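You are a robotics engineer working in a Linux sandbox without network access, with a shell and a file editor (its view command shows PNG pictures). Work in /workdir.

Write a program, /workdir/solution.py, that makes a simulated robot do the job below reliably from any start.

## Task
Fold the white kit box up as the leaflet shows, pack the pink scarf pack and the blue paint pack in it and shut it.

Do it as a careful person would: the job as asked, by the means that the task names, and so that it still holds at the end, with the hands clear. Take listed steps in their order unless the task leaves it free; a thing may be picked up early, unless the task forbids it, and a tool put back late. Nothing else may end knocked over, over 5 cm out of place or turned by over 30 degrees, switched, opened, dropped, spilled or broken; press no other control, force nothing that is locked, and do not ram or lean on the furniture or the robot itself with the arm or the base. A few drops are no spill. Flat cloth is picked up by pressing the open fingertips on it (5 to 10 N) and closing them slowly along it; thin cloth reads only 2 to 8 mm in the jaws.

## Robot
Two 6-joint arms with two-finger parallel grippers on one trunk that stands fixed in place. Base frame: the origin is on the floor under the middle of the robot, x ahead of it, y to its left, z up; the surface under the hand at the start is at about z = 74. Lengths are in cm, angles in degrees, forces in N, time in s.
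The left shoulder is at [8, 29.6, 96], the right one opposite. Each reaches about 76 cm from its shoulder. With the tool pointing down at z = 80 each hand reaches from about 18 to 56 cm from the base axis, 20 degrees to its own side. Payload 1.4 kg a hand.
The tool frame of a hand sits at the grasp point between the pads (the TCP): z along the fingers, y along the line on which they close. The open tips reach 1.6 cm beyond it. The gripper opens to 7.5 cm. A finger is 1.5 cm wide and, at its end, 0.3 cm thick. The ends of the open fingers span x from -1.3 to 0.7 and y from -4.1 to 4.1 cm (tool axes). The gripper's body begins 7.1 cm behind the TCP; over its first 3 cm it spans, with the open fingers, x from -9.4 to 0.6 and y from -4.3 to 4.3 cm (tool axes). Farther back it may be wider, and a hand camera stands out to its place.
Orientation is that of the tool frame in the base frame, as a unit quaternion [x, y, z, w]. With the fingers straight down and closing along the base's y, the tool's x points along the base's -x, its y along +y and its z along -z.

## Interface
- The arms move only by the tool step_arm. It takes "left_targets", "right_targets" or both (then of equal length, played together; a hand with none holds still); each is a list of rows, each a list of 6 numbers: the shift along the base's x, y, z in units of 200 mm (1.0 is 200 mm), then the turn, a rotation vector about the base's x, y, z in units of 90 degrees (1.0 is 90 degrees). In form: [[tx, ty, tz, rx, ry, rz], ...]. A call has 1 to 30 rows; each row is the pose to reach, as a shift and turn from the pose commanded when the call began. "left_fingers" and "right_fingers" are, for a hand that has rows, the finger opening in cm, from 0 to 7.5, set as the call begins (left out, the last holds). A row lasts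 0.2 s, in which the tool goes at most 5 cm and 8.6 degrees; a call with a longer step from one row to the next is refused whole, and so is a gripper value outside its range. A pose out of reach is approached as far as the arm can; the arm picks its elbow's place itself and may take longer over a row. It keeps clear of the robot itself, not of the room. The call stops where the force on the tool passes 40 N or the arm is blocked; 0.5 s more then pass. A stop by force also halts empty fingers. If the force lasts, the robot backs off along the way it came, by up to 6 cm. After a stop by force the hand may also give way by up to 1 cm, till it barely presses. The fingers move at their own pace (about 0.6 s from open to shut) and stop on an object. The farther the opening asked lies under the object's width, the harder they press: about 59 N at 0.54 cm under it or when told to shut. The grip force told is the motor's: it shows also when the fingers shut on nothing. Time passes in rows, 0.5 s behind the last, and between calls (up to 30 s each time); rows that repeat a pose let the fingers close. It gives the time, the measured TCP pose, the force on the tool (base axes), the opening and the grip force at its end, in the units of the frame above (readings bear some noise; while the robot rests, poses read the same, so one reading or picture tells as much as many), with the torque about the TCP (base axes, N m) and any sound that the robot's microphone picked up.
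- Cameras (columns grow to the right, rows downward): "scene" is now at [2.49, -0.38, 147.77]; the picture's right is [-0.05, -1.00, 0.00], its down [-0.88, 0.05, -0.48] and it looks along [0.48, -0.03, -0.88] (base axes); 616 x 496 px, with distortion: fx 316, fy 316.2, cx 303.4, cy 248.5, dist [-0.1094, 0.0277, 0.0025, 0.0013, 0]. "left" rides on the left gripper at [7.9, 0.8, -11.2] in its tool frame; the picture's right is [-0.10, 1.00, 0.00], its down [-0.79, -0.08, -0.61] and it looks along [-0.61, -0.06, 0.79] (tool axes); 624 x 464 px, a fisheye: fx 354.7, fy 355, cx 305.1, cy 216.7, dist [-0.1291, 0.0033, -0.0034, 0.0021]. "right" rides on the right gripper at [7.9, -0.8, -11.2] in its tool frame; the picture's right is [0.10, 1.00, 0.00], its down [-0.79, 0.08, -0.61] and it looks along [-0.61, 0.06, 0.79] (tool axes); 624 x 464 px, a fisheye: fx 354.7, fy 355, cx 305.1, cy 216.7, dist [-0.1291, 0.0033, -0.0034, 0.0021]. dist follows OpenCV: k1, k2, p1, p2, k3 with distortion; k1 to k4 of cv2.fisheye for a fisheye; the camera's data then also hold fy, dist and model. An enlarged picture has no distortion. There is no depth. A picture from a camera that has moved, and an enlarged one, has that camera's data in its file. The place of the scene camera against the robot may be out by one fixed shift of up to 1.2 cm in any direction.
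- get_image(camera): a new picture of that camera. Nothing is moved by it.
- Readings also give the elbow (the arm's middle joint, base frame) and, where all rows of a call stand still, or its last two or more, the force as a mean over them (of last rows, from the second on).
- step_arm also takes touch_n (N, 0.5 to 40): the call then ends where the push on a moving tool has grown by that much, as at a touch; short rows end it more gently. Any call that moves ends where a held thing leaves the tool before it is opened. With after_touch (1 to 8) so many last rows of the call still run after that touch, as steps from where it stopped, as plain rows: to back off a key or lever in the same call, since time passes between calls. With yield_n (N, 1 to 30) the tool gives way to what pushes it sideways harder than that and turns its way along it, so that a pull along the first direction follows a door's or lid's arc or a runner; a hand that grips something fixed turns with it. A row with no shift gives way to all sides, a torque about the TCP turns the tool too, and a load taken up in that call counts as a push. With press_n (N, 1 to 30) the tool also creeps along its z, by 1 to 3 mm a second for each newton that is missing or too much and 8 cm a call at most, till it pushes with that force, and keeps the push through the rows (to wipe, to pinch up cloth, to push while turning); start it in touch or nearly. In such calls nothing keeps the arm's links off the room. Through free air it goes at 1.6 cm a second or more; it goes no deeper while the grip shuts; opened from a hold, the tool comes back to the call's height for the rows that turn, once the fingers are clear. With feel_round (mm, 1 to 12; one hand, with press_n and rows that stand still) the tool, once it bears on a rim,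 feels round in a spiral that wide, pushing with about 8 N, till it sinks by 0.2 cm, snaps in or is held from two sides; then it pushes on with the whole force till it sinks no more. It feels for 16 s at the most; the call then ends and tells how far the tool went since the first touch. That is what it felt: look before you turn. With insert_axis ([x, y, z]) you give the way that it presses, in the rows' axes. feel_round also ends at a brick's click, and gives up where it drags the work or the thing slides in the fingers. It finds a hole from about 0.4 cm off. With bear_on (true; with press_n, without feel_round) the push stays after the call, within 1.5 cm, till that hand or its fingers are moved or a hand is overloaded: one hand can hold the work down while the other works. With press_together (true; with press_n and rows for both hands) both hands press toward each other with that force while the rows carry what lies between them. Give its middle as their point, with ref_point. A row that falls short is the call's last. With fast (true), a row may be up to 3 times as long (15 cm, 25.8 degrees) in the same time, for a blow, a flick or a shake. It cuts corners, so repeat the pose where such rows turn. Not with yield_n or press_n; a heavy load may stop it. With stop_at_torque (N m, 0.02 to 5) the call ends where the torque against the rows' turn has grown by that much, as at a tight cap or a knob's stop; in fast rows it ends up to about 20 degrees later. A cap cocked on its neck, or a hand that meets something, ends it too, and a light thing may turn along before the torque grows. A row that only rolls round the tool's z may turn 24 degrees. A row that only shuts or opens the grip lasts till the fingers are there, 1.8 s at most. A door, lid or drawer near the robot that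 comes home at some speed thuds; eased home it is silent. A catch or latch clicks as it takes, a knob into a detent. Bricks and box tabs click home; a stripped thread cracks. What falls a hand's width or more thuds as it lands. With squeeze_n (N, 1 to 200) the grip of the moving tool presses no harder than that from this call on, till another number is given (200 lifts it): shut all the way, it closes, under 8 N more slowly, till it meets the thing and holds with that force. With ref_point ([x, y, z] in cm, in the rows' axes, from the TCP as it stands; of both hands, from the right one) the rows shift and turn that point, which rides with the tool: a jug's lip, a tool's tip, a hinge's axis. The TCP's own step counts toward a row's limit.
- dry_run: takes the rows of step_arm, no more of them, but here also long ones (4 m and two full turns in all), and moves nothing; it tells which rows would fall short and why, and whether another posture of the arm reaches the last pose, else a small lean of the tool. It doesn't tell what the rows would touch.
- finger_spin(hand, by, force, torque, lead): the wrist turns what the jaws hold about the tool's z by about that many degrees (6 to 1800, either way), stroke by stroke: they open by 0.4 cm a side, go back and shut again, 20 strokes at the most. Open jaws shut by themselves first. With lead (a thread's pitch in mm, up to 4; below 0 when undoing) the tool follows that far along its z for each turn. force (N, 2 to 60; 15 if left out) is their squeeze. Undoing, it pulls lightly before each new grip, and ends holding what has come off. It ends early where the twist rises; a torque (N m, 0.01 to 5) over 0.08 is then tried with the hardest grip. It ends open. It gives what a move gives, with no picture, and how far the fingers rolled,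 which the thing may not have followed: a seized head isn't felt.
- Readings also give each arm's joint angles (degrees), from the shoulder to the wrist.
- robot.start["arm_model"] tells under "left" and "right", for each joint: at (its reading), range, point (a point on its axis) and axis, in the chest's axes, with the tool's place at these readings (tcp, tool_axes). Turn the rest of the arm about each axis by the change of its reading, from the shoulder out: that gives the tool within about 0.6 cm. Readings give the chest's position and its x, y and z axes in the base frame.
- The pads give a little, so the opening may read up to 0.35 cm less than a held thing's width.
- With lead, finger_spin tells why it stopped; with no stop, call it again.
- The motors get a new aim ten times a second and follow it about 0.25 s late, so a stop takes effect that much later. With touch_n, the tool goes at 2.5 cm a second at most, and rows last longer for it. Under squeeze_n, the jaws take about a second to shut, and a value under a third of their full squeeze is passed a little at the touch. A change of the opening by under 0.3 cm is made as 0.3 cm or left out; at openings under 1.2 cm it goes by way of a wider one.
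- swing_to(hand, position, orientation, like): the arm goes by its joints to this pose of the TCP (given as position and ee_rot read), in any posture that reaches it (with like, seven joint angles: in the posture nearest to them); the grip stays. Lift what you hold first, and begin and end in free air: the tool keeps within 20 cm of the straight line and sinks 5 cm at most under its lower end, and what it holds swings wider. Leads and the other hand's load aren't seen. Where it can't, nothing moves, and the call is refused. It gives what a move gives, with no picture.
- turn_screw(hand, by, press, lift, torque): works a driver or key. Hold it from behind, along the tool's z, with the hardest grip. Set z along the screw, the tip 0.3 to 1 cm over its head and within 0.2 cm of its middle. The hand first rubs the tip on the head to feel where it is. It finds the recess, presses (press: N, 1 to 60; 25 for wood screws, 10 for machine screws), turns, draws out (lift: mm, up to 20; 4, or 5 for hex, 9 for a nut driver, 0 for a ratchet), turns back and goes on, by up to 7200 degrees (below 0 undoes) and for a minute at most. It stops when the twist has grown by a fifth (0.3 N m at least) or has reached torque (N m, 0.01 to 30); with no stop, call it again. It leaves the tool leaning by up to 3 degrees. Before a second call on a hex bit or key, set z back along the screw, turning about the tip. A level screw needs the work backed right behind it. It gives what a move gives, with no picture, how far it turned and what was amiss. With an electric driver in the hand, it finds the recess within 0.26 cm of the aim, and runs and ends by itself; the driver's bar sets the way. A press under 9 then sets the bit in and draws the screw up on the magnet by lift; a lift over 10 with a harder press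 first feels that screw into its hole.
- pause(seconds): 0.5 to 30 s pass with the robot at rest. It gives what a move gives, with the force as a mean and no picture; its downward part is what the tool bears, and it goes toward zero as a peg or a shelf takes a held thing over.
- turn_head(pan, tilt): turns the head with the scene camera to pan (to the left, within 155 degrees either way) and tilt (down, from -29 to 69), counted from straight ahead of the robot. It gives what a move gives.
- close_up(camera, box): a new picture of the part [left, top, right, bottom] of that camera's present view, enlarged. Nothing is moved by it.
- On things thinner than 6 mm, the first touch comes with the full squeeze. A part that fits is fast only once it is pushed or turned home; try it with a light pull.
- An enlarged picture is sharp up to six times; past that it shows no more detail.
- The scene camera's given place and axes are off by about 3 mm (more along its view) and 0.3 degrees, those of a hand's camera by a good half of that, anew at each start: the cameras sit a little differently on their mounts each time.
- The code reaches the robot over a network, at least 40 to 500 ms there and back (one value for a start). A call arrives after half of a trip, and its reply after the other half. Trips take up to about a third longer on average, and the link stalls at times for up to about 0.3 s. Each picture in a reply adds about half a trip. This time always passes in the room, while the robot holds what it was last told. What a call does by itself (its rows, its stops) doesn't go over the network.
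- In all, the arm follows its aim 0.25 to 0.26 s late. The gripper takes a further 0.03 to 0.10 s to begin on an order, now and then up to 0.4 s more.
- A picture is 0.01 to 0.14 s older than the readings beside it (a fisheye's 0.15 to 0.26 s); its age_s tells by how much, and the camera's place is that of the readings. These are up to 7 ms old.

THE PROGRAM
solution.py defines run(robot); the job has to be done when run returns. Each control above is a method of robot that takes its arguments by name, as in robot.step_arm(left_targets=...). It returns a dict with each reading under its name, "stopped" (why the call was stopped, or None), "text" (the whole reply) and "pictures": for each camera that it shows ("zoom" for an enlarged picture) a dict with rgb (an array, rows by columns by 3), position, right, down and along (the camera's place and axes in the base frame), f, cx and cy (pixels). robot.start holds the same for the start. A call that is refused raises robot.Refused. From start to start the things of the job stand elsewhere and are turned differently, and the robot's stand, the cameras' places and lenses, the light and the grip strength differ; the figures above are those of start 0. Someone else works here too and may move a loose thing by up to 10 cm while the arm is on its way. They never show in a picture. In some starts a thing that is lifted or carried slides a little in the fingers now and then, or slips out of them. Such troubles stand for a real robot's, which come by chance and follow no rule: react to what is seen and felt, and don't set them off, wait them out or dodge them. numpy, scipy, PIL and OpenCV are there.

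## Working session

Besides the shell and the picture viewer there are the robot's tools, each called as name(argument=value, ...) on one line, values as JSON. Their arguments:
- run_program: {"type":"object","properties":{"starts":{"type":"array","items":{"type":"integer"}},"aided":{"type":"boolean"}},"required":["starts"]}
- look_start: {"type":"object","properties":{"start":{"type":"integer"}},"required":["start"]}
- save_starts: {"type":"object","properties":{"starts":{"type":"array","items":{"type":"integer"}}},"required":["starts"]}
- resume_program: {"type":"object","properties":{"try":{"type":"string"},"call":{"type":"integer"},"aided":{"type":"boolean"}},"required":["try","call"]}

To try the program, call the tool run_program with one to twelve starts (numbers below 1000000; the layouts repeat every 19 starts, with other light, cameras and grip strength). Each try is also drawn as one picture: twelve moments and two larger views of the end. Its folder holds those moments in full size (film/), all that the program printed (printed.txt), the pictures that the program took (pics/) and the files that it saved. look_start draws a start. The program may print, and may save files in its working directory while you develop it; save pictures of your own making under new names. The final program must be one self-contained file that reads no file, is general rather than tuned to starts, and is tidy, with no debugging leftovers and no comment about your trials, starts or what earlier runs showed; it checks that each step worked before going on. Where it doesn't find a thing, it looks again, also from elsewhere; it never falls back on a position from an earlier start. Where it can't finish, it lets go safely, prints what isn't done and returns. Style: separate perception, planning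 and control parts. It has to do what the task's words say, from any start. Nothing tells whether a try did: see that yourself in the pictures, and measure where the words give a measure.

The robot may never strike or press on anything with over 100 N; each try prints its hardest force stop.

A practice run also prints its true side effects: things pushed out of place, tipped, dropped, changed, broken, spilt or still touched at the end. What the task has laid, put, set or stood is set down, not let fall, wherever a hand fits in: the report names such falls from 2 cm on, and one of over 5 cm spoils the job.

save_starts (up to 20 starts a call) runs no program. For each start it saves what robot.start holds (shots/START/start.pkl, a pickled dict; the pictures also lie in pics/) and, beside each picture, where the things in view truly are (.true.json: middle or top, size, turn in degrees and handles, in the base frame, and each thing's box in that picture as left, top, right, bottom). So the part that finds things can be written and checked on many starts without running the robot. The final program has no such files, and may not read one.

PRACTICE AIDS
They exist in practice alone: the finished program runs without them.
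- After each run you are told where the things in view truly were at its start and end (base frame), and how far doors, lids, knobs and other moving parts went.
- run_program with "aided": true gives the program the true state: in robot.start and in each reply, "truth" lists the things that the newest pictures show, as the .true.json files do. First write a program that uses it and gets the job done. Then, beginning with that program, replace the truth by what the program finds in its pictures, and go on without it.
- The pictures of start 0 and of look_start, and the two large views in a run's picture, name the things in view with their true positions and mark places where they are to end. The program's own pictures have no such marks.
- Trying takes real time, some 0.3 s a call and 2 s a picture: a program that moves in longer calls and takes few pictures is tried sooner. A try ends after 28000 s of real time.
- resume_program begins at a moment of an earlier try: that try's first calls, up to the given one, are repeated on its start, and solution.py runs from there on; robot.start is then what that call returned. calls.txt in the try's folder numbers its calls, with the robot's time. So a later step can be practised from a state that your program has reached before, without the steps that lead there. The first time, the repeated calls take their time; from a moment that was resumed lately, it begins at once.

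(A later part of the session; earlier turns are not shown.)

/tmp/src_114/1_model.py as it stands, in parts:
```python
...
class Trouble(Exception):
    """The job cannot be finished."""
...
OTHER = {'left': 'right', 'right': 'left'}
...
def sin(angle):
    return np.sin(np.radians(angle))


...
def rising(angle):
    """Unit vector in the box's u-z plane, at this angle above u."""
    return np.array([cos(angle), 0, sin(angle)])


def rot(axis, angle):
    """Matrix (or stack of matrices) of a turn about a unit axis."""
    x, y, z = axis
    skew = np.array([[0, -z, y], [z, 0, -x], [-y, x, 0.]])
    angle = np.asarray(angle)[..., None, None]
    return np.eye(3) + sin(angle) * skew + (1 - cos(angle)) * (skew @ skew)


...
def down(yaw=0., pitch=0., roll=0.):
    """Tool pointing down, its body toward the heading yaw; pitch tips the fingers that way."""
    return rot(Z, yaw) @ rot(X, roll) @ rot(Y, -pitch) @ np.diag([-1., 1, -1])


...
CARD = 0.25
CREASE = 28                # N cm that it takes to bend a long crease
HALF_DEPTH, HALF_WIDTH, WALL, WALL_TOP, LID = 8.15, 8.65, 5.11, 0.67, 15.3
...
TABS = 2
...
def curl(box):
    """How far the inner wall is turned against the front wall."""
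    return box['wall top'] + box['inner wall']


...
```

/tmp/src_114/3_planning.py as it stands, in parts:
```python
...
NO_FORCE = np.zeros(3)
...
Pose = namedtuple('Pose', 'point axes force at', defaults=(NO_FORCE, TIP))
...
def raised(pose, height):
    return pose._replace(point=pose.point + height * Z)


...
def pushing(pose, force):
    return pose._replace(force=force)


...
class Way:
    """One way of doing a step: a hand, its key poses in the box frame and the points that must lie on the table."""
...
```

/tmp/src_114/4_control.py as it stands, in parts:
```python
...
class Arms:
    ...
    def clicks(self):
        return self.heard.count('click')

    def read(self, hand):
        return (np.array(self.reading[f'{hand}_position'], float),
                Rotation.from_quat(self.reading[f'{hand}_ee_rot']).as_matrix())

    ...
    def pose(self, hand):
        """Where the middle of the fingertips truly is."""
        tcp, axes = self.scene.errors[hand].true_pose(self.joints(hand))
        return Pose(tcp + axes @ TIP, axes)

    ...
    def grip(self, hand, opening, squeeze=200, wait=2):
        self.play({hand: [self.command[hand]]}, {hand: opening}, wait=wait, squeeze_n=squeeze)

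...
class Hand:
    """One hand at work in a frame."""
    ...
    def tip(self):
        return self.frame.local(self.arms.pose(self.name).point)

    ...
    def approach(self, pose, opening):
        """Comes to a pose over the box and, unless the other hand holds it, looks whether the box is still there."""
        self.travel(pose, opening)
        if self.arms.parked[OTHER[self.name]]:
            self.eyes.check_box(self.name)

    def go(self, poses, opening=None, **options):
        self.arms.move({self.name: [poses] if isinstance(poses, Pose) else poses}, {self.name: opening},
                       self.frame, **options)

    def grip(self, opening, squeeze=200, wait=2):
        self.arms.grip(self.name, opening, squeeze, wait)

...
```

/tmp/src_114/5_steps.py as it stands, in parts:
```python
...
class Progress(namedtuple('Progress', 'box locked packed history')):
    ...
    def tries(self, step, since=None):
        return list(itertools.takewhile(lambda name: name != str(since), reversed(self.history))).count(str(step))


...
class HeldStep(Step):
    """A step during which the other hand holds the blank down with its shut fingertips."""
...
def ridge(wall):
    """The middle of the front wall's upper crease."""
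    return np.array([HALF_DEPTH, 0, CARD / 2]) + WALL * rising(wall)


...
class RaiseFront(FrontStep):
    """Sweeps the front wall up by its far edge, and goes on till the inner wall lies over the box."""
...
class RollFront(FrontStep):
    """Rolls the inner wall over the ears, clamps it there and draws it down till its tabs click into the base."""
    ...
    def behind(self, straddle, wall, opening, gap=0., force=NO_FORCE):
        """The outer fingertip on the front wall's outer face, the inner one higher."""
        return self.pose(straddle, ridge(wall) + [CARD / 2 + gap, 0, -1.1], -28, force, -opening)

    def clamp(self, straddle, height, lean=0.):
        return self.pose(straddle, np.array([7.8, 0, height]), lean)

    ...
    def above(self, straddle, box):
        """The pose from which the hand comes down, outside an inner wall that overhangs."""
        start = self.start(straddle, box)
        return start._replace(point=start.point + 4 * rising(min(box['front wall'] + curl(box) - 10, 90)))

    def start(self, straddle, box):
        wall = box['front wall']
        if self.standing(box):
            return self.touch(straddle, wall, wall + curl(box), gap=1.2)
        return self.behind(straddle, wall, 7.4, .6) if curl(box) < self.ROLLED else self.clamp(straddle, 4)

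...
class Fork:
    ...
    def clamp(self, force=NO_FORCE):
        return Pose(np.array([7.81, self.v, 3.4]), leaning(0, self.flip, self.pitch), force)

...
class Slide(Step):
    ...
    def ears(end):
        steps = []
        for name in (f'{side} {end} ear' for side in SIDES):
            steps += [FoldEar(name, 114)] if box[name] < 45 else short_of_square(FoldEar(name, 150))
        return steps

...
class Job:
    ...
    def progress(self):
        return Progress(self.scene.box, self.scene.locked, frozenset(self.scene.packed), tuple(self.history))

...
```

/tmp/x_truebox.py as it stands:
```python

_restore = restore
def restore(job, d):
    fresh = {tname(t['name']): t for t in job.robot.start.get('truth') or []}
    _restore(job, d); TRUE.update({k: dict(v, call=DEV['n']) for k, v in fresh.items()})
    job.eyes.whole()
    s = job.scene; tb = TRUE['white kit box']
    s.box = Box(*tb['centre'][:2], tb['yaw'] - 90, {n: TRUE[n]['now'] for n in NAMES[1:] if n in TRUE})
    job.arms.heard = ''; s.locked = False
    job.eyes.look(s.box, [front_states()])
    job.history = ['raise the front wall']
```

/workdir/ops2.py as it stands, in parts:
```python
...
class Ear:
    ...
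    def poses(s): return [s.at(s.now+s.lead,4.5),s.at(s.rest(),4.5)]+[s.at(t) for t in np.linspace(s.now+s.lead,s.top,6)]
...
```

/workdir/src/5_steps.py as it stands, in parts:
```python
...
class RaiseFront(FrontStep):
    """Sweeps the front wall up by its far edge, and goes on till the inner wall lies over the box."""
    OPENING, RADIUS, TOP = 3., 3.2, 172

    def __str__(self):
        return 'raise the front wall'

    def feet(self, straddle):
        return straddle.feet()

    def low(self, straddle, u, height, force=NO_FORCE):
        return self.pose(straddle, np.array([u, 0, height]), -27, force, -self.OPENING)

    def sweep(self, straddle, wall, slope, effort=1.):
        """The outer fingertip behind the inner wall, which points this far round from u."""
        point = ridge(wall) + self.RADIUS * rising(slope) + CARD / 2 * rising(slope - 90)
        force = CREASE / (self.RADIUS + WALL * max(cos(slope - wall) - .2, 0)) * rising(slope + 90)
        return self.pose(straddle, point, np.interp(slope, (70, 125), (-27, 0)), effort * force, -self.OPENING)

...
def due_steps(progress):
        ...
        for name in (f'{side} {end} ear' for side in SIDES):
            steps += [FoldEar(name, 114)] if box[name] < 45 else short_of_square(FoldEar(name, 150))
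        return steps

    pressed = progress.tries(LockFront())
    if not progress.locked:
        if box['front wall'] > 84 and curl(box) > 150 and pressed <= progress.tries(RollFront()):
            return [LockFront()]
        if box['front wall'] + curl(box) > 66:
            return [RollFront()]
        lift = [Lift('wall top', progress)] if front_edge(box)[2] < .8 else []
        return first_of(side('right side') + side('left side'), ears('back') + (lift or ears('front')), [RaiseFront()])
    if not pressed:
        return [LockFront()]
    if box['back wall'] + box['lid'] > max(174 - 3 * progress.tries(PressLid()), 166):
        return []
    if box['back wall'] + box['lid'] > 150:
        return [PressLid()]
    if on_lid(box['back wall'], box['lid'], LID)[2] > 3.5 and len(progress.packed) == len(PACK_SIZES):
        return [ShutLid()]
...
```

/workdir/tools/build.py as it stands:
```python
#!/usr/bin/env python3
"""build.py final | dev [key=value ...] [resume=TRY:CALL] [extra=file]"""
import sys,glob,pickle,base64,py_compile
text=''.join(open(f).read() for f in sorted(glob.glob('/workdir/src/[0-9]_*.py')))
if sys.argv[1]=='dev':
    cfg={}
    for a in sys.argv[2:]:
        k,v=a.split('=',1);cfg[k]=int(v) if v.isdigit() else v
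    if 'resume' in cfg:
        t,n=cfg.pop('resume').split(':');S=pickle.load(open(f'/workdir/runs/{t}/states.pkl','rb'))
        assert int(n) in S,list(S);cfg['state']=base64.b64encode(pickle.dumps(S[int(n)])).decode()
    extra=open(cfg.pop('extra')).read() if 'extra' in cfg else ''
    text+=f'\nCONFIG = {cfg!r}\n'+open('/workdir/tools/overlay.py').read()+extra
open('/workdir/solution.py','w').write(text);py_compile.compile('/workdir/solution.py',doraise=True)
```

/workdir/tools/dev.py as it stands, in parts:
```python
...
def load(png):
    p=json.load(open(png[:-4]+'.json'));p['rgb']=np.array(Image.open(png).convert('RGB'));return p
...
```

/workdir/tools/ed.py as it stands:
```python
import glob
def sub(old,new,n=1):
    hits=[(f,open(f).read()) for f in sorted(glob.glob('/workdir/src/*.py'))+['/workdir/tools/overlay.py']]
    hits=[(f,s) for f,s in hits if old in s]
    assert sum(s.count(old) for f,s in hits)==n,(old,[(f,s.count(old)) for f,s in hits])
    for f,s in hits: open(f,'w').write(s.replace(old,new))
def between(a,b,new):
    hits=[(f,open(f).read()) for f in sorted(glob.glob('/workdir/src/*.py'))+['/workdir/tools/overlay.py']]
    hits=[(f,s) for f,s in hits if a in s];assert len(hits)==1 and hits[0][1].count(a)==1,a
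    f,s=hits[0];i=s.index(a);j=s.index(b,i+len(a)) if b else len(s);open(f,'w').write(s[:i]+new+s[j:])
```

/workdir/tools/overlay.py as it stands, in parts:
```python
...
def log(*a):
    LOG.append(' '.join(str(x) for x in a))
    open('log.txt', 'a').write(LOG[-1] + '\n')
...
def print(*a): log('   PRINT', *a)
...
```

```bash
cd /workdir; head -3 runs/119_start310/calls.txt; python3 - <<'E'
import pickle
print(list(pickle.load(open('/workdir/runs/119_start310/states.pkl','rb'))))
E
python3 tools/lg.py 119 t 534 | cut -c1-120 | sed 's/box ([^)]*) -\?[0-9]*//' | head -22; grep -n "close_up\|get_image" runs/119_start310/calls.txt | tail -22 | tr '\n' ' '; grep -n "^\[" runs/119_start310/log.txt | cut -c1-40
```

```text
1 1.2 s step_arm
2 3.0 s step_arm
3 4.3 s turn_head
[455, 478, 523, 534, 581]
[534] 553s > roll the front wall over left e26 c16 flip=1 pitch=20 at=(13.3 1.8) | hold (-4 2) e18 c8
 [535] r (-4.2 2.1 8.4)w0.00 F (-4 2 0)  
 [537] r (-4.0 2.0 0.3)w0.00 F (-2 0 2)  
 [538] r (-4.3 1.7 0.1)w0.00 F (4 -1 9)  
 [539] l (5.7 1.9 10.8)(12.4 1.9 7.3) F (1 -4 1)  
 [540] l (5.8 1.7 7.1)(12.5 1.7 3.6) F (2 -6 0)  
 [541] l (1.8 2.1 7.5)(8.4 2.1 4.0) F (4 -7 -1)  FW=87
 [542] l (4.6 2.2 6.4)(8.5 2.2 4.3) F (1 3 0)  
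 [543] l (4.4 4.2 1.3)(8.2 4.2 1.3) F (2 7 1)  IW=100 RFE=89 WT=44
 [544] l (4.8 4.4 0.7)(8.2 4.4 0.7) F (1 -7 0)  FW=89 IW=104
 [545] l (5.2 4.5 0.3)(8.1 4.5 0.4) F (-0 -1 3)  IW=110 WT=47
 [546] l (5.7 4.5 0.2)(8.1 4.5 0.2) F (0 4 3)  IW=114 WT=49
 [547] l (7.4 4.2 0.5)(8.3 4.2 0.5) F (-1 2 -0)  FW=90 IW=121 LFE=90 LS=88 WT=57
 [548] l (7.5 4.2 0.5)(8.3 4.2 0.5) F (-0 4 -1)  
 [549] l (7.5 4.2 0.5)(8.4 4.2 0.5) F (-1 -3 -0)  
 [550] l (7.4 4.2 0.5)(8.2 4.2 0.5) F (-0 11 -0)  WT=60
 [551] l (7.6 4.4 0.2)(8.5 4.4 0.2) F (-3 -2 7)  RS=88
 [552] l (7.5 4.5 0.1)(8.4 4.5 0.1) F (-3 0 12)  IW=119
 [553] l (7.5 4.6 -0.0)(8.3 4.6 -0.0) F (-3 1 14)  
 [554] l (7.4 4.6 -0.0)(8.3 4.6 -0.0) F (-0 1 14)  
 [555] l (7.4 4.6 -0.0)(8.3 4.6 -0.0) F (-2 0 15)  
 [556] l (7.4 4.2 0.4)(8.2 4.2 0.4) F (0 -8 2)  
367:367 736.5 s get_image 369:369 741.2 s close_up 385:385 779.0 s close_up 386:386 780.9 s get_image 387:387 781.2 s get_image 388:388 781.5 s close_up 389:389 782.9 s get_image 390:390 783.3 s get_image 392:392 787.8 s close_up 412:412 825.7 s close_up 413:413 827.1 s get_image 415:415 832.0 s close_up 457:457 906.0 s close_up 458:458 907.5 s get_image 460:460 915.1 s close_up 468:468 929.5 s close_up 469:469 929.9 s get_image 471:471 934.2 s close_up 513:513 1006.7 s close_up 514:514 1007.0 s get_image 515:515 1008.9 s close_up 516:516 1010.5 s get_image 1:[454] 440s prepared: at (30.2 -14.0 47
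5:[455] 442s > roll the front wall over 
28:[477] 470s    =: at (29.8 -14.5 49.8)
29:[478] 472s > roll the front wall over
74:[522] 533s    =: at (30.1 -14.6 49.7)
75:[523] 538s > slide the box right e30 
84:[533] 551s    =: at (43.9 -9.9 49.3) 
85:[534] 553s > roll the front wall over
129:[580] 618s    =: at (43.9 -9.9 49.1)
```

```bash
cd /workdir; cat > /tmp/x_cam.py <<'E'

def draw_down(self, hand, straddle, height):
    for squeeze, rise, lean, wait in ((12, 0, 0, 4), (30, 0, 0, 3), (200, .2, -3, 3)):
        hand.go(self.clamp(straddle, height + rise, lean), 0, squeeze_n=squeeze, wait=wait)
    for k, (h, lean, push, sq) in enumerate(((2.4, 15, 10, 200), (2.4, 25, 15, 200), (2.4, 25, 20, 25), (3.5, 25, 20, 200))):
        hand.grip(1.6)
        hand.go(self.clamp(straddle, h, -8), step=1)
        hand.go(self.clamp(straddle, h, -8), 0, squeeze_n=sq, wait=4)
        for s in (.5, 1):
            hand.go(pushing(self.clamp(straddle, h, lean * s), -push * Z), 0, squeeze_n=sq, step=1, swing=4, wait=1)
        hand.go(pushing(self.clamp(straddle, h, 0), -push * Z), 0, squeeze_n=8, step=1, swing=4, wait=1)
        if hand.arms.clicks() >= TABS: break
    raise Trouble('x')
RollFront.draw_down = draw_down
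E
python3 tools/build.py dev resume=119_start310:534 extra=/tmp/x_cam.py steps=1 tail=10; cat > /tmp/t.sh <<'E'
python3 tools/lg.py $1 t $2 | cut -c1-130 | sed 's/box ([^)]*) -\?[0-9]*//' | tail -n +${3:-1}
E
```

```text
(no output)
```

resume_program(try="119_start310", call=469, aided=true)

```text
start 310: the program ran to its end; ended at 1042 s after 60 calls; force stops 0; side effects: kit box front is still touched; kit box inner is still touched; kit box right dust is still touched; kit box right side is still touched; picture: runs/120_start310/film.png
truly, at the start (base frame, cm): white kit box middle [32.1, -19.9, 74.1], turned 111.0 degrees; pink scarf pack middle [49.9, 10.9, 75.0], turned 33.0 degrees; white kit box inside top [31.9, -20.0, 74.3], turned 111.0 degrees; blue paint pack middle [59.4, 4.5, 74.9], turned 163.0 degrees; white kit box left side middle [36.1, -30.4, 74.1], turned to -0.0 degrees (shut 90.0, open 0.0); white kit box back wall middle [22.0, -23.7, 74.1], turned to -0.0 degrees (shut 90.0, open 0.0); white kit box left back ear middle [26.1, -34.2, 74.1], turned to 0.0 degrees (shut 90.0, open 0.0); white kit box front wall middle [42.1, -16.1, 74.1], turned to -0.0 degrees (shut 90.0, open 0.0); white kit box right side middle [28.1, -9.4, 74.1], turned to 0.0 degrees (shut 90.0, open 0.0); white kit box left front ear middle [46.1, -26.6, 74.1], turned to -0.0 degrees (shut 90.0, open 0.0); white kit box wall top middle [44.8, -15.1, 74.1], turned to -0.0 degrees (shut 90.0, open 0.0); white kit box right back ear middle [18.1, -13.3, 74.1], turned to 0.0 degrees (shut 90.0, open 0.0); white kit box inner wall middle [47.5, -14.1, 74.1], turned to -0.0 degrees (shut 90.0, open 0.0); white kit box lid middle [12.5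, -27.4, 74.1], turned to -0.0 degrees (shut 90.0, open 0.0); white kit box right front ear middle [38.1, -5.6, 74.1], turned to -0.0 degrees (shut 90.0, open 0.0); white kit box left lid wing middle [15.8, -37.0, 74.1], turned to 0.0 degrees (shut 90.0, open 0.0)
truly, at the end (base frame, cm): white kit box middle [31.2, 33.2, 89.2], turned -172.0 degrees; pink scarf pack middle [49.9, 10.9, 75.0], turned 33.0 degrees; white kit box inside top [31.3, 33.0, 89.2], turned -172.0 degrees; blue paint pack middle [59.4, 4.5, 74.9], turned 163.0 degrees; white kit box right front ear middle [28.6, 37.7, 97.8], turned to 89.4 degrees (shut 90.0, open 0.0); white kit box front wall middle [33.7, 38.8, 95.3], turned to 87.3 degrees (shut 90.0, open 0.0); white kit box inner wall middle [33.9, 36.7, 95.1], turned to 102.4 degrees (shut 90.0, open 0.0); white kit box wall top middle [34.9, 37.3, 97.3], turned to 43.3 degrees (shut 90.0, open 0.0); white kit box right side middle [24.7, 30.8, 95.1], turned to 87.9 degrees (shut 90.0, open 0.0); white kit box left front ear middle [38.8, 39.1, 92.4], turned to 89.4 degrees (shut 90.0, open 0.0); white kit box right back ear middle [26.0, 24.4, 89.7], turned to 87.1 degrees (shut 90.0, open 0.0); white kit box left side middle [40.1, 32.9, 87.0], turned to 87.9 degrees (shut 90.0, open 0.0); white kit box back wall middle [29.5, 24.2, 83.6], turned to -0.9 degrees (shut 90.0, open 0.0); white kit box left back ear middle [36.3, 25.8, 84.2], turned to 86.3 degrees (shut 90.0, open 0.0); kit box leaflet middle [46.7, -49.0, 87.3], turned -144.0 degrees; white kit box right lid wing middle [18.9, 14.1, 82.8], turned to 0.3 degrees (shut 90.0, open 0.0)
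truly, parts that move: white kit box left side turns from 90 (shut) to 0 (open) degrees: -0 at the start, -0 to 88.1 on the way, 87.9 at the end; white kit box back wall turns from 90 (shut) to 0 (open) degrees: -0 at the start, -0.9 to 0.7 on the way, -0.9 at the end; white kit box left back ear turns from 90 (shut) to 0 (open) degrees: 0 at the start, 0 to 86.7 on the way, 86.3 at the end; white kit box front wall turns from 90 (shut) to 0 (open) degrees: -0 at the start, -0 to 90.6 on the way, 87.3 at the end; white kit box right side turns from 90 (shut) to 0 (open) degrees: 0 at the start, 0 to 88.1 on the way, 87.9 at the end; white kit box left front ear turns from 90 (shut) to 0 (open) degrees: -0 at the start, -0 to 94.1 on the way, 89.4 at the end; white kit box wall top turns from 90 (shut) to 0 (open) degrees: -0 at the start, -0 to 62.3 on the way, 43.3 at the end; white kit box right back ear turns from 90 (shut) to 0 (open) degrees: 0 at the start, 0 to 87.8 on the way, 87.1 at the end
g the box.
```

```bash
cd /workdir; grep "^ *\[" runs/120_start310/log.txt | cut -c1-130 | sed 's/box ([^)]*) -\?[0-9]*//; s/  */ /g' | tail -n +14
```

```text
 [549] l (7.4 4.1 0.6)(8.3 4.1 0.6) F (0 4 -3) IW=121 LFE=90 LS=88 WT=58
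 [550] l (7.4 4.1 0.6)(8.3 4.1 0.6) F (-1 2 -3) 
 [551] l (7.5 4.1 0.7)(8.3 4.1 0.6) F (-2 -2 -4) 
 [552] l (6.8 3.7 1.1)(8.4 3.7 1.0) F (-1 -2 -1) IW=117 WT=53
 [553] l (6.8 3.5 1.7)(8.4 3.5 1.5) F (0 -5 -2) 
 [554] l (7.4 3.5 1.6)(8.4 3.5 1.5) F (-3 -1 -1) IW=121 WT=57
 [555] l (7.1 3.6 1.2)(8.0 3.6 1.3) F (4 -3 8) IW=119 WT=60
 [556] l (7.0 3.6 1.3)(8.1 3.6 1.5) F (6 -2 9) RS=88
 [557] l (7.3 3.9 0.4)(8.2 3.9 0.4) F (-1 1 5) 
 [558] l (6.7 4.4 -0.2)(8.3 4.4 -0.2) F (0 1 2) IW=117 WT=54
 [559] l (7.2 3.8 1.1)(8.4 3.8 0.9) F (-2 12 -0) IW=122
 [560] l (7.5 3.6 1.2)(8.5 3.6 1.1) F (-3 -3 1) WT=58
 [561] l (7.0 3.8 0.7)(8.0 3.8 0.8) F (6 -3 14) IW=118 WT=61
 [562] l (6.9 3.8 0.5)(8.5 3.8 0.9) F (7 2 13) 
 [563] STOP stopped in row 6 (left hand): the held thing left the tool; the comman
 [563] l (7.2 4.0 -0.0)(8.1 4.0 -0.0) F (-0 -9 -0) IW=120 WT=59
 [564] l (7.3 4.0 -0.0)(8.2 4.0 -0.0) F (0 -10 -1) 
 [565] r (-3.7 1.7 0.4)w0.00 F (2 -1 -0) 
 [566] r (-4.2 1.7 -0.0)w0.00 F (-1 1 13) 
 [567] l (7.2 4.2 -0.3)(8.1 4.3 -0.3) F (-0 -7 8) 
 [568] l (7.1 4.3 -0.3)(8.7 4.3 -0.3) F (0 -6 7) 
 [569] l (6.9 3.6 1.4)(8.5 3.6 1.2) F (1 -5 1) IW=116 WT=52
 [570] l (7.4 3.6 1.3)(8.5 3.6 1.2) F (-1 -2 -0) IW=121 WT=56
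 [571] l (7.0 3.9 0.6)(8.1 3.9 0.8) F (4 1 15) IW=119 WT=61
 [572] l (6.8 3.7 0.3)(8.7 3.7 0.9) F (4 -4 15) 
 [573] STOP stopped in row 5 (left hand): the held thing left the tool; the comman
 [573] l (7.3 3.4 -0.0)(8.2 3.4 -0.0) F (0 -3 0) 
 [574] l (7.3 3.5 0.1)(8.2 3.6 0.1) F (0 -9 -0) 
 [575] r (-3.6 1.8 0.5)w0.00 F (-1 1 -0) 
 [576] r (-4.0 1.7 0.0)w0.00 F (2 -1 11) 
 [577] l (7.2 4.0 -0.4)(8.1 4.0 -0.4) F (-0 -2 10) 
 [578] l (7.0 3.9 -0.4)(8.6 4.0 -0.4) F (-1 -4 10) 
 [579] l (6.8 3.9 2.0)(8.4 3.9 1.8) F (-1 2 -3) IW=116 WT=50
 [580] l (7.4 3.7 2.2)(8.4 3.7 2.1) F (-3 1 -2) IW=122 WT=56
 [581] l (6.9 4.0 1.5)(7.9 4.0 1.6) F (5 3 15) IW=119 WT=61
 [582] l (6.8 3.9 1.3)(8.3 4.0 1.7) F (7 4 16) 
 [583] STOP stopped in row 6 (left hand): the held thing left the tool; the comman
 [583] l (7.2 4.6 -0.1)(8.2 4.6 -0.1) F (-1 -1 -1) WT=59
 [584] l (7.3 4.6 -0.1)(8.1 4.7 -0.1) F (1 2 1) 
 [585] r (-3.5 1.8 0.4)w0.00 F (-0 0 -1) 
 [586] r (-4.0 1.6 0.0)w0.00 F (-1 1 11) 
 [587] l (7.2 5.0 -0.3)(8.1 5.0 -0.3) F (-0 0 8) 
```

```bash
cd /workdir; sed -n 300,360p src/1_model.py
```

```text
def mirrored(half):
    return half + [(u, -v) for u, v in half[::-1]]


def blank_panels():
    """Panels of the flat blank: a point of each one's crease, its heading from there and its outline."""
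    panels = {
        'base': Panel(None, (0, 0), 0, mirrored([(8.15, 8.65), (-8.15, 8.65)])),
        'front wall': Panel('base', (8.15, 0), 0, mirrored([(13.26, 8.73), (8.15, 8.73)])),
        'wall top': Panel('front wall', (13.26, 0), 0, mirrored([(13.93, 8.28), (13.26, 8.32)])),
        'inner wall': Panel('wall top', (13.93, 0), 0, mirrored(
            [(18.76, 2.93), (19.06, 3.12), (19.06, 6.18), (18.76, 6.37), (18.76, 7.99), (13.93, 8.28)])),
        'back wall': Panel('base', (-8.15, 0), 180, mirrored([(-8.15, 8.6), (-13.26, 8.6)])),
        'lid': Panel('back wall', (-13.26, 0), 180, mirrored([(-13.26, 8.2), (-28.56, 8.2)])),
        'flap': Panel('lid', (-28.56, 0), 180, mirrored([(-28.56, 7.62), (-32.73, 6.45)]))}
    half = {
        'side': Panel('base', (0, 8.65), 90, [(7.82, 8.65), (7.82, 13.63), (-7.82, 13.63), (-7.82, 8.65)]),
        'front ear': Panel('side', (7.82, 0), 0,
                           [(13.8, 8.88), (13.8, 12.45), (11.84, 13.45), (7.82, 13.45), (7.82, 8.88)]),
        'back ear': Panel('side', (-7.82, 0), 180,
                          [(-7.82, 8.9), (-7.82, 13.45), (-11.6, 13.45), (-13.57, 12.48), (-13.57, 8.9)]),
        'wing': Panel('lid', (-22, 8.2), 90, [(-13.82, 8.2), (-13.98, 8.98), (-14.55, 9.83), (-15.46, 10.67),
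                                              (-16.86, 11.55), (-18.55, 12.37), (-26.17, 12.37), (-27.8, 8.2)])}
    for (side, sign), (name, (parent, (u, v), away, outline)) in itertools.product(SIDES.items(), half.items()):
        panels[f'{side} {name}'] = Panel(f'{side} {parent}' if parent in half else parent, (u, sign * v), sign * away,
                                         [(a, sign * b) for a, b in outline[::sign]])
    return panels


SIDES = {'right': 1, 'left': -1}
PANELS = blank_panels()
NAMES = list(PANELS)
PLANES = [half_planes(panel.outline) for panel in PANELS.values()]
LOCKED = {'front wall': 90, 'wall top': 90, 'inner wall': 90, 'right front ear': 90, 'left front ear': 90}
TABS = 2
FRONT_EARS = [NAMES.index(f'{side} front ear') for side in SIDES]


def carried_by(name):
    """Numbers of the panels that turn with a crease."""
    return [NAMES.index(name)] + [k for child in NAMES if PANELS[child].parent == name for k in carried_by(child)]


def blank_rims(step=0.4):
    """Points along the panels' rims: place, outward direction, panel number and whether the rim is cut."""
    places, outward, numbers = [], [], []
    for number, panel in enumerate(PANELS.values()):
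        corners = np.c_[panel.outline, np.full(len(panel.outline), CARD / 2)]
        for a, b in zip(corners, np.roll(corners, -1, 0)):
            count = int(norm(b - a) / step)
            places += [a + (b - a) * (k + .5) / count for k in range(count)]
            outward += [np.cross(unit(b - a), Z)] * count
            numbers += [number] * count
    places, outward, numbers = np.array(places), np.array(outward), np.array(numbers)
    joined = [(outside(planes, places + .04 * outward) < 0) & (numbers != k) for k, planes in enumerate(PLANES)]
    return places, outward, numbers, ~np.any(joined, 0)


RIM, RIM_OUTWARD, RIM_PANEL, RIM_CUT = blank_rims()
```

```bash
cd /workdir; cat > /tmp/x_cam.py <<'E'

def work(self, hand, way, box):
    straddle, wall = way.straddle, box['front wall']
    hand.approach(self.above(straddle, box), 7.4)
    hand.go(self.start(straddle, box), step=2)
    hand.go([self.behind(straddle, angle, 7.4, 0, -2 * X) for angle in np.linspace(wall, 90, 4)[1:]], step=1.5)
    def P(z, roll, opening, f):
        return self.pose(straddle, np.array([8.3, 0, z]), roll, f, -opening)
    hand.go(P(5, -28, 7.4, -2 * X), 7.4)
    hand.go(P(5, -28, 2, -2 * X), 2, wait=2, squeeze_n=30)
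    for z, roll, opening, push in ((4.6, -20, 1.8, 6), (4.6, -10, 1.8, 10), (4.6, 0, 1.8, 12), (4.6, 10, 1.8, 13), (4.6, 20, 1.8, 14), (4.6, 20, 2.3, 14), (4.6, 20, 1.5, 14), (4.4, 10, 1.1, 14), (4.4, 0, 0, 14)):
        hand.go(P(z, roll, opening, -2 * X - push * Z), opening, step=1, wait=1)
    hand.go(self.clamp(straddle, hand.tip()[2]), 5, wait=3)
    hand.go(self.clamp(straddle, 9))
RollFront.work = work
E
python3 tools/build.py dev resume=119_start310:534 extra=/tmp/x_cam.py steps=1 tail=10
```

```text
(no output)
```

resume_program(try="119_start310", call=469, aided=true)

```text
start 310: the program ran to its end; ended at 980 s after 31 calls; force stops 0; side effects: none; picture: runs/121_start310/film.png
truly, at the start (base frame, cm): white kit box middle [32.1, -19.9, 74.1], turned 111.0 degrees; pink scarf pack middle [49.9, 10.9, 75.0], turned 33.0 degrees; white kit box inside top [31.9, -20.0, 74.3], turned 111.0 degrees; blue paint pack middle [59.4, 4.5, 74.9], turned 163.0 degrees; white kit box left side middle [36.1, -30.4, 74.1], turned to -0.0 degrees (shut 90.0, open 0.0); white kit box back wall middle [22.0, -23.7, 74.1], turned to -0.0 degrees (shut 90.0, open 0.0); white kit box left back ear middle [26.1, -34.2, 74.1], turned to 0.0 degrees (shut 90.0, open 0.0); white kit box front wall middle [42.1, -16.1, 74.1], turned to -0.0 degrees (shut 90.0, open 0.0); white kit box right side middle [28.1, -9.4, 74.1], turned to 0.0 degrees (shut 90.0, open 0.0); white kit box left front ear middle [46.1, -26.6, 74.1], turned to -0.0 degrees (shut 90.0, open 0.0); white kit box wall top middle [44.8, -15.1, 74.1], turned to -0.0 degrees (shut 90.0, open 0.0); white kit box right back ear middle [18.1, -13.3, 74.1], turned to 0.0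 degrees (shut 90.0, open 0.0); white kit box inner wall middle [47.5, -14.1, 74.1], turned to -0.0 degrees (shut 90.0, open 0.0); white kit box lid middle [12.5, -27.4, 74.1], turned to -0.0 degrees (shut 90.0, open 0.0); white kit box right front ear middle [38.1, -5.6, 74.1], turned to -0.0 degrees (shut 90.0, open 0.0); white kit box left lid wing middle [15.8, -37.0, 74.1], turned to 0.0 degrees (shut 90.0, open 0.0)
truly, at the end (base frame, cm): white kit box middle [43.8, -11.2, 74.1], turned 138.0 degrees; pink scarf pack middle [49.9, 10.9, 75.0], turned 33.0 degrees; white kit box inside top [43.7, -11.3, 74.3], turned 138.0 degrees; blue paint pack middle [59.4, 4.5, 74.9], turned 163.0 degrees; white kit box lid flap middle [23.4, -34.1, 74.2], turned to 0.0 degrees (shut 90.0, open 0.0); kit box leaflet middle [46.7, -49.0, 87.3], turned -144.0 degrees; white kit box left lid wing middle [37.3, -33.8, 74.2], turned to 0.8 degrees (shut 90.0, open 0.0); white kit box lid middle [29.9, -26.8, 74.2], turned to -0.1 degrees (shut 90.0, open 0.0); white kit box right lid wing middle [22.1, -20.3, 74.2], turned to 0.2 degrees (shut 90.0, open 0.0); white kit box left back ear middle [43.0, -21.2, 76.9], turned to 86.5 degrees (shut 90.0, open 0.0); white kit box back wall middle [36.7, -19.2, 74.2], turned to 0.0 degrees (shut 90.0, open 0.0); white kit box right back ear middle [34.1, -13.2, 76.9], turned to 87.4 degrees (shut 90.0, open 0.0); white kit box left side middle [50.4, -17.1, 76.7], turned to 85.8 degrees (shut 90.0, open 0.0); white kit box right side middle [37.3, -5.3, 76.7], turned to 86.4 degrees (shut 90.0, open 0.0); white kit box left front ear middle [53.5, -9.3, 76.9], turned to 88.6 degrees (shut 90.0, open 0.0); white kit box inner wall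 middle [49.8, -4.5, 79.8], turned to 71.6 degrees (shut 90.0, open 0.0)
truly, parts that move: white kit box left side turns from 90 (shut) to 0 (open) degrees: -0 at the start, -0 to 90 on the way, 85.8 at the end; white kit box back wall turns from 90 (shut) to 0 (open) degrees: -0 at the start, -0.1 to 0.5 on the way, 0 at the end; white kit box left back ear turns from 90 (shut) to 0 (open) degrees: 0 at the start, 0 to 86.6 on the way, 86.5 at the end; white kit box front wall turns from 90 (shut) to 0 (open) degrees: -0 at the start, -0 to 90.5 on the way, 52.2 at the end; white kit box right side turns from 90 (shut) to 0 (open) degrees: 0 at the start, 0 to 90 on the way, 86.4 at the end; white kit box left front ear turns from 90 (shut) to 0 (open) degrees: -0 at the start, -0 to 92.3 on the way, 88.6 at the end; white kit box wall top turns from 90 (shut) to 0 (open) degrees: -0 at the start, -0 to 45.2 on the way, 34.2 at the end; white kit box right back ear turns from 90 (shut) to 0 (open) degrees: 0 at the start, 0 to 87.5 on the way, 87.4 at the end
g the box.
```

```bash
cd /workdir; cat > /tmp/t.sh <<'E'
grep "^ *\[" /workdir/runs/$1_*/log.txt | cut -c1-130 | sed 's/box ([^)]*) -\?[0-9]*//; s/  */ /g' | tail -n +${2:-1} | head -n ${3:-99}
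E
sh /tmp/t.sh 121 8 16
```

```text
 [543] l (1.7 1.9 7.8)(8.3 1.9 4.1) F (3 6 0) FW=87
 [544] l (1.8 2.0 8.1)(8.3 2.0 4.5) F (2 0 -3) RFE=89
 [545] l (4.7 1.9 7.2)(8.7 1.9 5.0) F (-0 5 0) FW=82
 [546] l (6.4 2.2 5.3)(8.0 2.2 4.6) F (2 -3 6) FW=88
 [547] l (6.1 2.3 4.9)(7.9 2.3 4.6) F (2 -3 10) 
 [548] l (5.8 2.3 4.5)(7.7 2.3 4.5) F (1 -2 13) FW=90 IW=77 LFE=92 RFE=91 WT=39
 [549] l (5.8 2.3 4.2)(7.6 2.3 4.5) F (1 -2 13) IW=84 WT=42
 [550] l (5.8 2.3 3.8)(7.5 2.3 4.4) F (2 2 14) IW=91 WT=45
 [551] l (5.4 2.3 3.7)(7.6 2.3 4.4) F (3 2 13) IW=89 WT=44
 [552] l (6.1 2.3 3.9)(7.6 2.3 4.4) F (0 -3 14) IW=99
 [553] STOP stopped in row 3 (left hand): the held thing left the tool; the comman
 [553] l (7.2 1.7 4.8)(8.0 1.7 5.0) F (-0 -0 0) IW=111
 [554] l (7.4 1.4 5.3)(8.5 1.4 5.5) F (1 3 0) FW=66 IW=77 LFE=88 RFE=88 WT=37
 [555] r (-3.9 1.8 0.4)w0.00 F (-0 -1 -1) 
 [556] r (-4.2 1.7 0.0)w0.00 F (3 -2 12) FW=64
 [557] l (6.6 1.7 4.5)(7.7 1.7 4.7) F (2 -2 15) FW=67 IW=81 LFE=90 LS=90 RFE=90 RS=90 WT=39
```

```bash
cd /workdir; sed -n '/^class ShutLid/,/^class Slide/p' src/5_steps.py
```

```text
class ShutLid(LidStep):
    """Swings the lid over from behind, while the other hand guides the flap in behind the front wall."""
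    SWING = ((52, 18), (60, 22), (68, 24), (78, 26), (88, 28), (90, 30))
    SPRUNG = {'back wall': 46, 'lid': 20}        # where it comes to rest if it is let go on the way

    def __str__(self):
        return 'shut the lid'

    def feet(self, v):
        return [np.zeros(3), 7 * X]

    def hook(self, flip, pitch, v, wall, lid, lean, depth, gap=0.):
        """Shut fingers laid behind the lid's far crease, reaching so deep past it."""
        axes = leaning(lean, flip, pitch)
        return Pose(on_lid(wall, lid, LID + .1, -.1) + v * Y + depth * rising(lean - 90) - (.7 + gap) * rising(lean),
                    axes)

    def push(self, flip, pitch, v, wall, lid, force=0.):
        return Pose(on_lid(wall, lid, 11, -.35) + v * Y, leaning(28, flip, pitch), force * rising(90 - wall - lid))

    def key_poses(self, box, flip, pitch, v):
        wall, lid = box['back wall'], box['lid']
        return ([self.hook(flip, pitch, v, wall, lid, 12, depth, 2) for depth in (-6, 3.2)]
                + [self.hook(flip, pitch, v, 44, 14, 28, 4.2)]
                + [self.push(flip, pitch, v, *angles) for angles in ((68, 24), (90, 30), (90, 63), (90, 79), (90, 90))])

    def fork_poses(self, fork):
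        return ([raised(fork.clamp(), 5)] + [fork.clamp()] * 4
                + [fork.ramp(45), fork.ramp(17), drawn_back(fork.ramp(24), 7)])

    def folds(self, box):
        return {'back wall': 89, 'lid': 92, 'flap': 88}

    def perform(self, eyes, way):
        box, fork, stance = eyes.scene.box, way.helpers[0].fork, (way.flip, way.pitch, way.v)
        guide, hand = Hand(eyes, OTHER[way.hand], box), Hand(eyes, way.hand, box)

        def together(lid, force, pose, opening=None, **options):
            eyes.arms.move({hand.name: [self.push(*stance, 90, lid, force)], guide.name: [pose]}, {guide.name: opening},
                           box, swing=4, **options)

        wall, lid = box['back wall'], box['lid']
        fork.take(guide)
        hand.approach(self.hook(*stance, wall, lid, 12, -6, 2), 0)
        hand.go(self.hook(*stance, wall, lid, 12, 3.2, 2), step=2.5)
        hand.go(self.hook(*stance, wall, lid, 20, 3.2), step=1)
        hand.go([self.hook(*stance, wall + (44 - wall) * k, lid + (14 - lid) * k, 20 + 8 * k, 3.2 + k)
                 for k in (.25, .5, .75, 1)], step=1.5)
        eyes.scene.box = box.folded(self.SPRUNG)
        hand.go([self.push(*stance, *angles, 1.3) for angles in self.SWING], step=1.5)
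        guide.go(fork.clamp(), 1.5, wait=2)
        guide.go([fork.ramp(lean, -X) for lean in (10, 25)], fork.opening(25), step=1.5, swing=5)
        guide.go(fork.ramp(45, -X), fork.opening(45), step=1.5, swing=5)
        hand.go([self.push(*stance, 90, lid, 2) for lid in (40, 50, 62)], step=1.5)
        if hand.tip()[2] > self.push(*stance, 90, 54).point[2]:
            raise Retry('the lid is caught on its way down')
        for lid, force, lean in ((63, 2, 30), (65, 2, 15), (72, 4, 17), (79, 4, 24)):
            together(lid, force, fork.ramp(lean, -3 * X), fork.opening(lean), step=1, wait=1, squeeze_n=10)
        together(84, 5, drawn_back(fork.ramp(24), 2.5), step=.5)
        guide.go(drawn_back(fork.ramp(24), 7))
        self.press(hand, stance)

    def press(self, hand, stance):
        hand.go(self.push(*stance, 90, 90, 10), step=1)
        hand.dwell()
        hand.go([self.push(*stance, 90, 90), raised(self.push(*stance, 90, 90), 6)], step=1)


class PressLid(ShutLid):
    """Presses a lid right down whose flap is already behind the front wall."""

    def __str__(self):
        return 'press the lid down'

    def key_poses(self, box, flip, pitch, v):
        return [raised(self.push(flip, pitch, v, 90, 90), height) for height in (0, 9)]

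    def roles(self, scene, box, hand):
        return []

    def perform(self, eyes, way):
        hand = Hand(eyes, way.hand, eyes.scene.box)
        hand.approach(way.poses[1], 0)
        self.press(hand, (way.flip, way.pitch, way.v))


# ------------------------------------------------------------------------------ sliding the box

class Slide(Step):
```

```bash
cd /workdir; cat > /tmp/x_cam.py <<'E'

def roles(self, scene, box, hand):
    ways = []
    for v, sideways, lean, yaw in itertools.product((-6.5, -5, -3, 3, 5, 6.5), range(-40, 41, 10), (0, -15, -30, 15), range(0, 360, 30)):
        top = Pose(np.array([7.6, v, 5.9]), rot(-Y, lean) @ rot(X, sideways) @ down(yaw, 0))
        ways.append(Way(hand, [pushing(top, -20 * Z)], .3 * abs(v) + .3 * abs(sideways) + .4 * abs(lean) + 7 * abs(sin(yaw)), top.point, 0))
    return HeldStep.roles(self, scene, box, hand) + [(ways, slice(4, 5))]
RollFront.roles = roles
def work(self, hand, way, box):
    straddle = way.straddle
    self.roll(hand, straddle, box)
    for squeeze, rise, lean, wait in ((12, 0, 0, 4), (30, 0, 0, 3)):
        hand.go(self.clamp(straddle, 2.2 + rise, lean), 0, squeeze_n=squeeze, wait=wait)
    hand.go(self.clamp(straddle, 2.2), 0, squeeze_n=12, wait=2)
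    holder = Hand(hand.eyes, OTHER[hand.name], box)
    spot = pushing(way.helpers[0].poses[0], NO_FORCE); top = pushing(way.helpers[1].poses[0], NO_FORCE)
    holder.go([spot, raised(spot, 8)], step=2)
    holder.go([raised(top, 2.5), raised(top, -.4)], step=1, wait=1)
    for push in (6, 13, 20, 27, 33):
        holder.go(pushing(raised(top, -.4), -push * Z), step=1, wait=1)
    hand.go(pushing(self.clamp(straddle, 2.2), 3 * X - 16 * Z), 0, squeeze_n=10, step=1, wait=2)
    hand.go(self.clamp(straddle, 2.2), 1.3, wait=2)
    holder.go([top, raised(top, 2.5), raised(spot, 8), spot], step=1.5)
    hand.go(self.clamp(straddle, hand.tip()[2]), 5, wait=3)
    hand.go(self.clamp(straddle, 9))
RollFront.work = work
E
python3 tools/build.py dev resume=119_start310:534 extra=/tmp/x_cam.py steps=2 tail=10
```

```text
(no output)
```

resume_program(try="119_start310", call=469, aided=true)

```text
start 310: the program ran to its end; ended at 1020 s after 52 calls; force stops 0; side effects: kit box on the floor; picture: runs/122_start310/film.png
truly, at the start (base frame, cm): white kit box middle [32.1, -19.9, 74.1], turned 111.0 degrees; pink scarf pack middle [49.9, 10.9, 75.0], turned 33.0 degrees; white kit box inside top [31.9, -20.0, 74.3], turned 111.0 degrees; blue paint pack middle [59.4, 4.5, 74.9], turned 163.0 degrees; white kit box left side middle [36.1, -30.4, 74.1], turned to -0.0 degrees (shut 90.0, open 0.0); white kit box back wall middle [22.0, -23.7, 74.1], turned to -0.0 degrees (shut 90.0, open 0.0); white kit box left back ear middle [26.1, -34.2, 74.1], turned to 0.0 degrees (shut 90.0, open 0.0); white kit box front wall middle [42.1, -16.1, 74.1], turned to -0.0 degrees (shut 90.0, open 0.0); white kit box right side middle [28.1, -9.4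, 74.1], turned to 0.0 degrees (shut 90.0, open 0.0); white kit box left front ear middle [46.1, -26.6, 74.1], turned to -0.0 degrees (shut 90.0, open 0.0); white kit box wall top middle [44.8, -15.1, 74.1], turned to -0.0 degrees (shut 90.0, open 0.0); white kit box right back ear middle [18.1, -13.3, 74.1], turned to 0.0 degrees (shut 90.0, open 0.0); white kit box inner wall middle [47.5, -14.1, 74.1], turned to -0.0 degrees (shut 90.0, open 0.0); white kit box lid middle [12.5, -27.4, 74.1], turned to -0.0 degrees (shut 90.0, open 0.0); white kit box right front ear middle [38.1, -5.6, 74.1], turned to -0.0 degrees (shut 90.0, open 0.0); white kit box left lid wing middle [15.8, -37.0, 74.1], turned to 0.0 degrees (shut 90.0, open 0.0)
truly, at the end (base frame, cm): white kit box middle [44.8, 38.6, 0.1], turned 117.0 degrees; pink scarf pack middle [49.9, 10.8, 75.0], turned 33.0 degrees; white kit box inside top [44.7, 38.5, 0.3], turned 117.0 degrees; blue paint pack middle [59.4, 4.5, 74.9], turned 163.0 degrees; kit box leaflet middle [46.7, -49.0, 87.3], turned -144.0 degrees
truly, parts that move: white kit box left side turns from 90 (shut) to 0 (open) degrees: -0 at the start, -0 to 87.9 on the way, 87.7 at the end; white kit box back wall turns from 90 (shut) to 0 (open) degrees: -0 at the start, -1 to 1.6 on the way, 1.6 at the end; white kit box left back ear turns from 90 (shut) to 0 (open) degrees: 0 at the start, 0 to 86.6 on the way, 86.5 at the end; white kit box front wall turns from 90 (shut) to 0 (open) degrees: -0 at the start, -0 to 90.5 on the way, 87.1 at the end; white kit box right side turns from 90 (shut) to 0 (open) degrees: 0 at the start, 0 to 87.9 on the way, 87.7 at the end; white kit box left front ear turns from 90 (shut) to 0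 (open) degrees: -0 at the start, -0 to 90 on the way, 89.3 at the end; white kit box wall top turns from 90 (shut) to 0 (open) degrees: -0 at the start, -0 to 59.3 on the way, 44.3 at the end; white kit box right back ear turns from 90 (shut) to 0 (open) degrees: 0 at the start, 0 to 87.5 on the way, 87.4 at the end
g the box.
```

```bash
cd /workdir; grep " > " runs/122_*/log.txt | cut -c1-220; sh /tmp/t.sh 122 14 30
```

```text
[536] 8s > slide the box left e28 c0 to=(44.0 -14.0 43.3) grip=(0.0 8.8 2.9) w=3.5 
[547] 23s > roll the front wall over left e13 c20 flip=1 pitch=25 at=(13.3 1.8) | hold (-4 2) e18 c8 press (7.6 -6.5) z(0.2 0.5 -0.8) x(0.8 0.4 0.5) e8 c20
 [550] r (-3.9 2.0 0.3)w0.00 F (3 -4 -1) 
 [551] r (-4.1 1.9 0.0)w0.00 F (-2 1 14) 
 [552] l (5.8 1.8 10.7)(12.3 1.8 7.2) F (5 -12 -1) 
 [553] l (5.8 1.7 7.1)(12.3 1.7 3.6) F (0 -2 1) 
 [554] l (1.9 2.0 7.5)(8.4 2.0 3.9) F (5 -10 -1) FW=87
 [555] l (4.5 2.0 6.3)(8.5 2.1 4.2) F (1 3 0) 
 [556] l (4.3 4.6 0.9)(8.2 4.6 0.9) F (1 2 1) IW=100 RFE=89 WT=44
 [557] l (4.7 4.8 0.1)(8.1 4.8 0.1) F (1 1 1) FW=89 IW=105 RS=86
 [558] l (5.2 4.8 0.0)(8.1 4.8 -0.0) F (-1 5 2) IW=110 WT=45
 [559] STOP stopped in row 1 (left hand): the held thing left the tool; the comman
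 [559] l (5.9 4.8 -0.0)(8.2 4.8 -0.0) F (0 -0 -0) IW=115 WT=48
 [560] l (6.0 4.8 -0.0)(8.2 4.8 -0.1) F (0 -1 0) 
 [561] r (-3.6 2.1 0.5)w0.00 F (1 -1 -0) 
 [562] r (-4.1 1.9 0.1)w0.00 F (0 -0 12) 
 [563] l (5.8 4.8 -0.1)(8.1 4.8 -0.1) F (2 1 4) 
 [564] l (7.3 4.4 0.5)(8.3 4.4 0.5) F (-1 6 -3) FW=90 IW=121 LFE=90 LS=88 WT=58
 [565] l (7.3 4.4 0.5)(8.2 4.4 0.5) F (0 3 -3) 
 [566] l (7.3 4.4 0.5)(8.2 4.4 0.5) F (1 4 -2) 
 [567] r (-4.0 2.3 7.9)w0.00 F (-4 2 -1) 
 [568] !! right hand out of reach, approached as far as the arm can: row 10 (row 10: the arm would meet the ot
 [568] r (2.8 -3.0 8.4)w0.00 F (-3 2 -0) 
 [569] r (2.8 -2.9 8.4)w0.00 F (0 1 0) 
 [570] r (2.8 -2.9 8.4)w0.00 F (0 -0 -0) 
 [571] !! right hand out of reach, approached as far as the arm can: row 1 (row 1: the arm would meet the othe
 [571] r (2.8 -2.9 8.4)w0.00 F (-0 -0 0) WT=59
 [572] r (2.8 -2.9 8.4)w0.00 F (0 0 -0) 
 [573] r (-28.6 -6.1 22.4)w0.00 F (1 -5 3) 
 [574] l (7.4 2.7 1.3)(8.3 2.7 1.4) F (0 8 0) 
 [575] l (6.2 2.7 1.4)(9.5 2.7 1.4) F (-0 1 0) FW=88 IW=104 WT=46
 [576] l (6.0 3.0 8.6)(9.4 3.0 8.6) F (0 3 -2) BW=2 IW=100 L=2
```

```bash
cd /workdir; python3 - <<'E'
exec(open('tools/ed.py').read())
sub('''    OPENING, RADIUS, TOP = 3., 3.2, 172

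    def __str__(self):
        return 'raise the front wall'
''','''    OPENING, TOP = 3., 172

    def __init__(self, progress):
        again = min(progress.tries(self), 2)         # a stiff crease is taken farther out and pushed harder
        self.radius, self.moment = 3.3 + .4 * again, CREASE * (1 + .2 * again)

    def __str__(self):
        return 'raise the front wall'
''')
sub('''        point = ridge(wall) + self.RADIUS * rising(slope) + CARD / 2 * rising(slope - 90)
        force = CREASE / (self.RADIUS + WALL''','''        point = ridge(wall) + self.radius * rising(slope) + CARD / 2 * rising(slope - 90)
        force = self.moment / (self.radius + WALL''')
sub('''        if box['front wall'] + curl(box) > 66:
            return [RollFront()]
''','''        sweep = RaiseFront(progress)
        if box['front wall'] + curl(box) > 66:
            return [RollFront() if curl(box) > 36 - 4 * progress.tries(sweep) else sweep]
''')
sub("(lift or ears('front')), [RaiseFront()])","(lift or ears('front')), [sweep])")
E
sed -i "s/job.history = \['raise the front wall'\]/job.history = CONFIG.get('hist', 0) * ['raise the front wall']/" /tmp/x_truebox.py; python3 tools/build.py dev resume=118_start310:432 extra=/tmp/x_truebox.py steps=3 tail=10
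```

```text
(no output)
```

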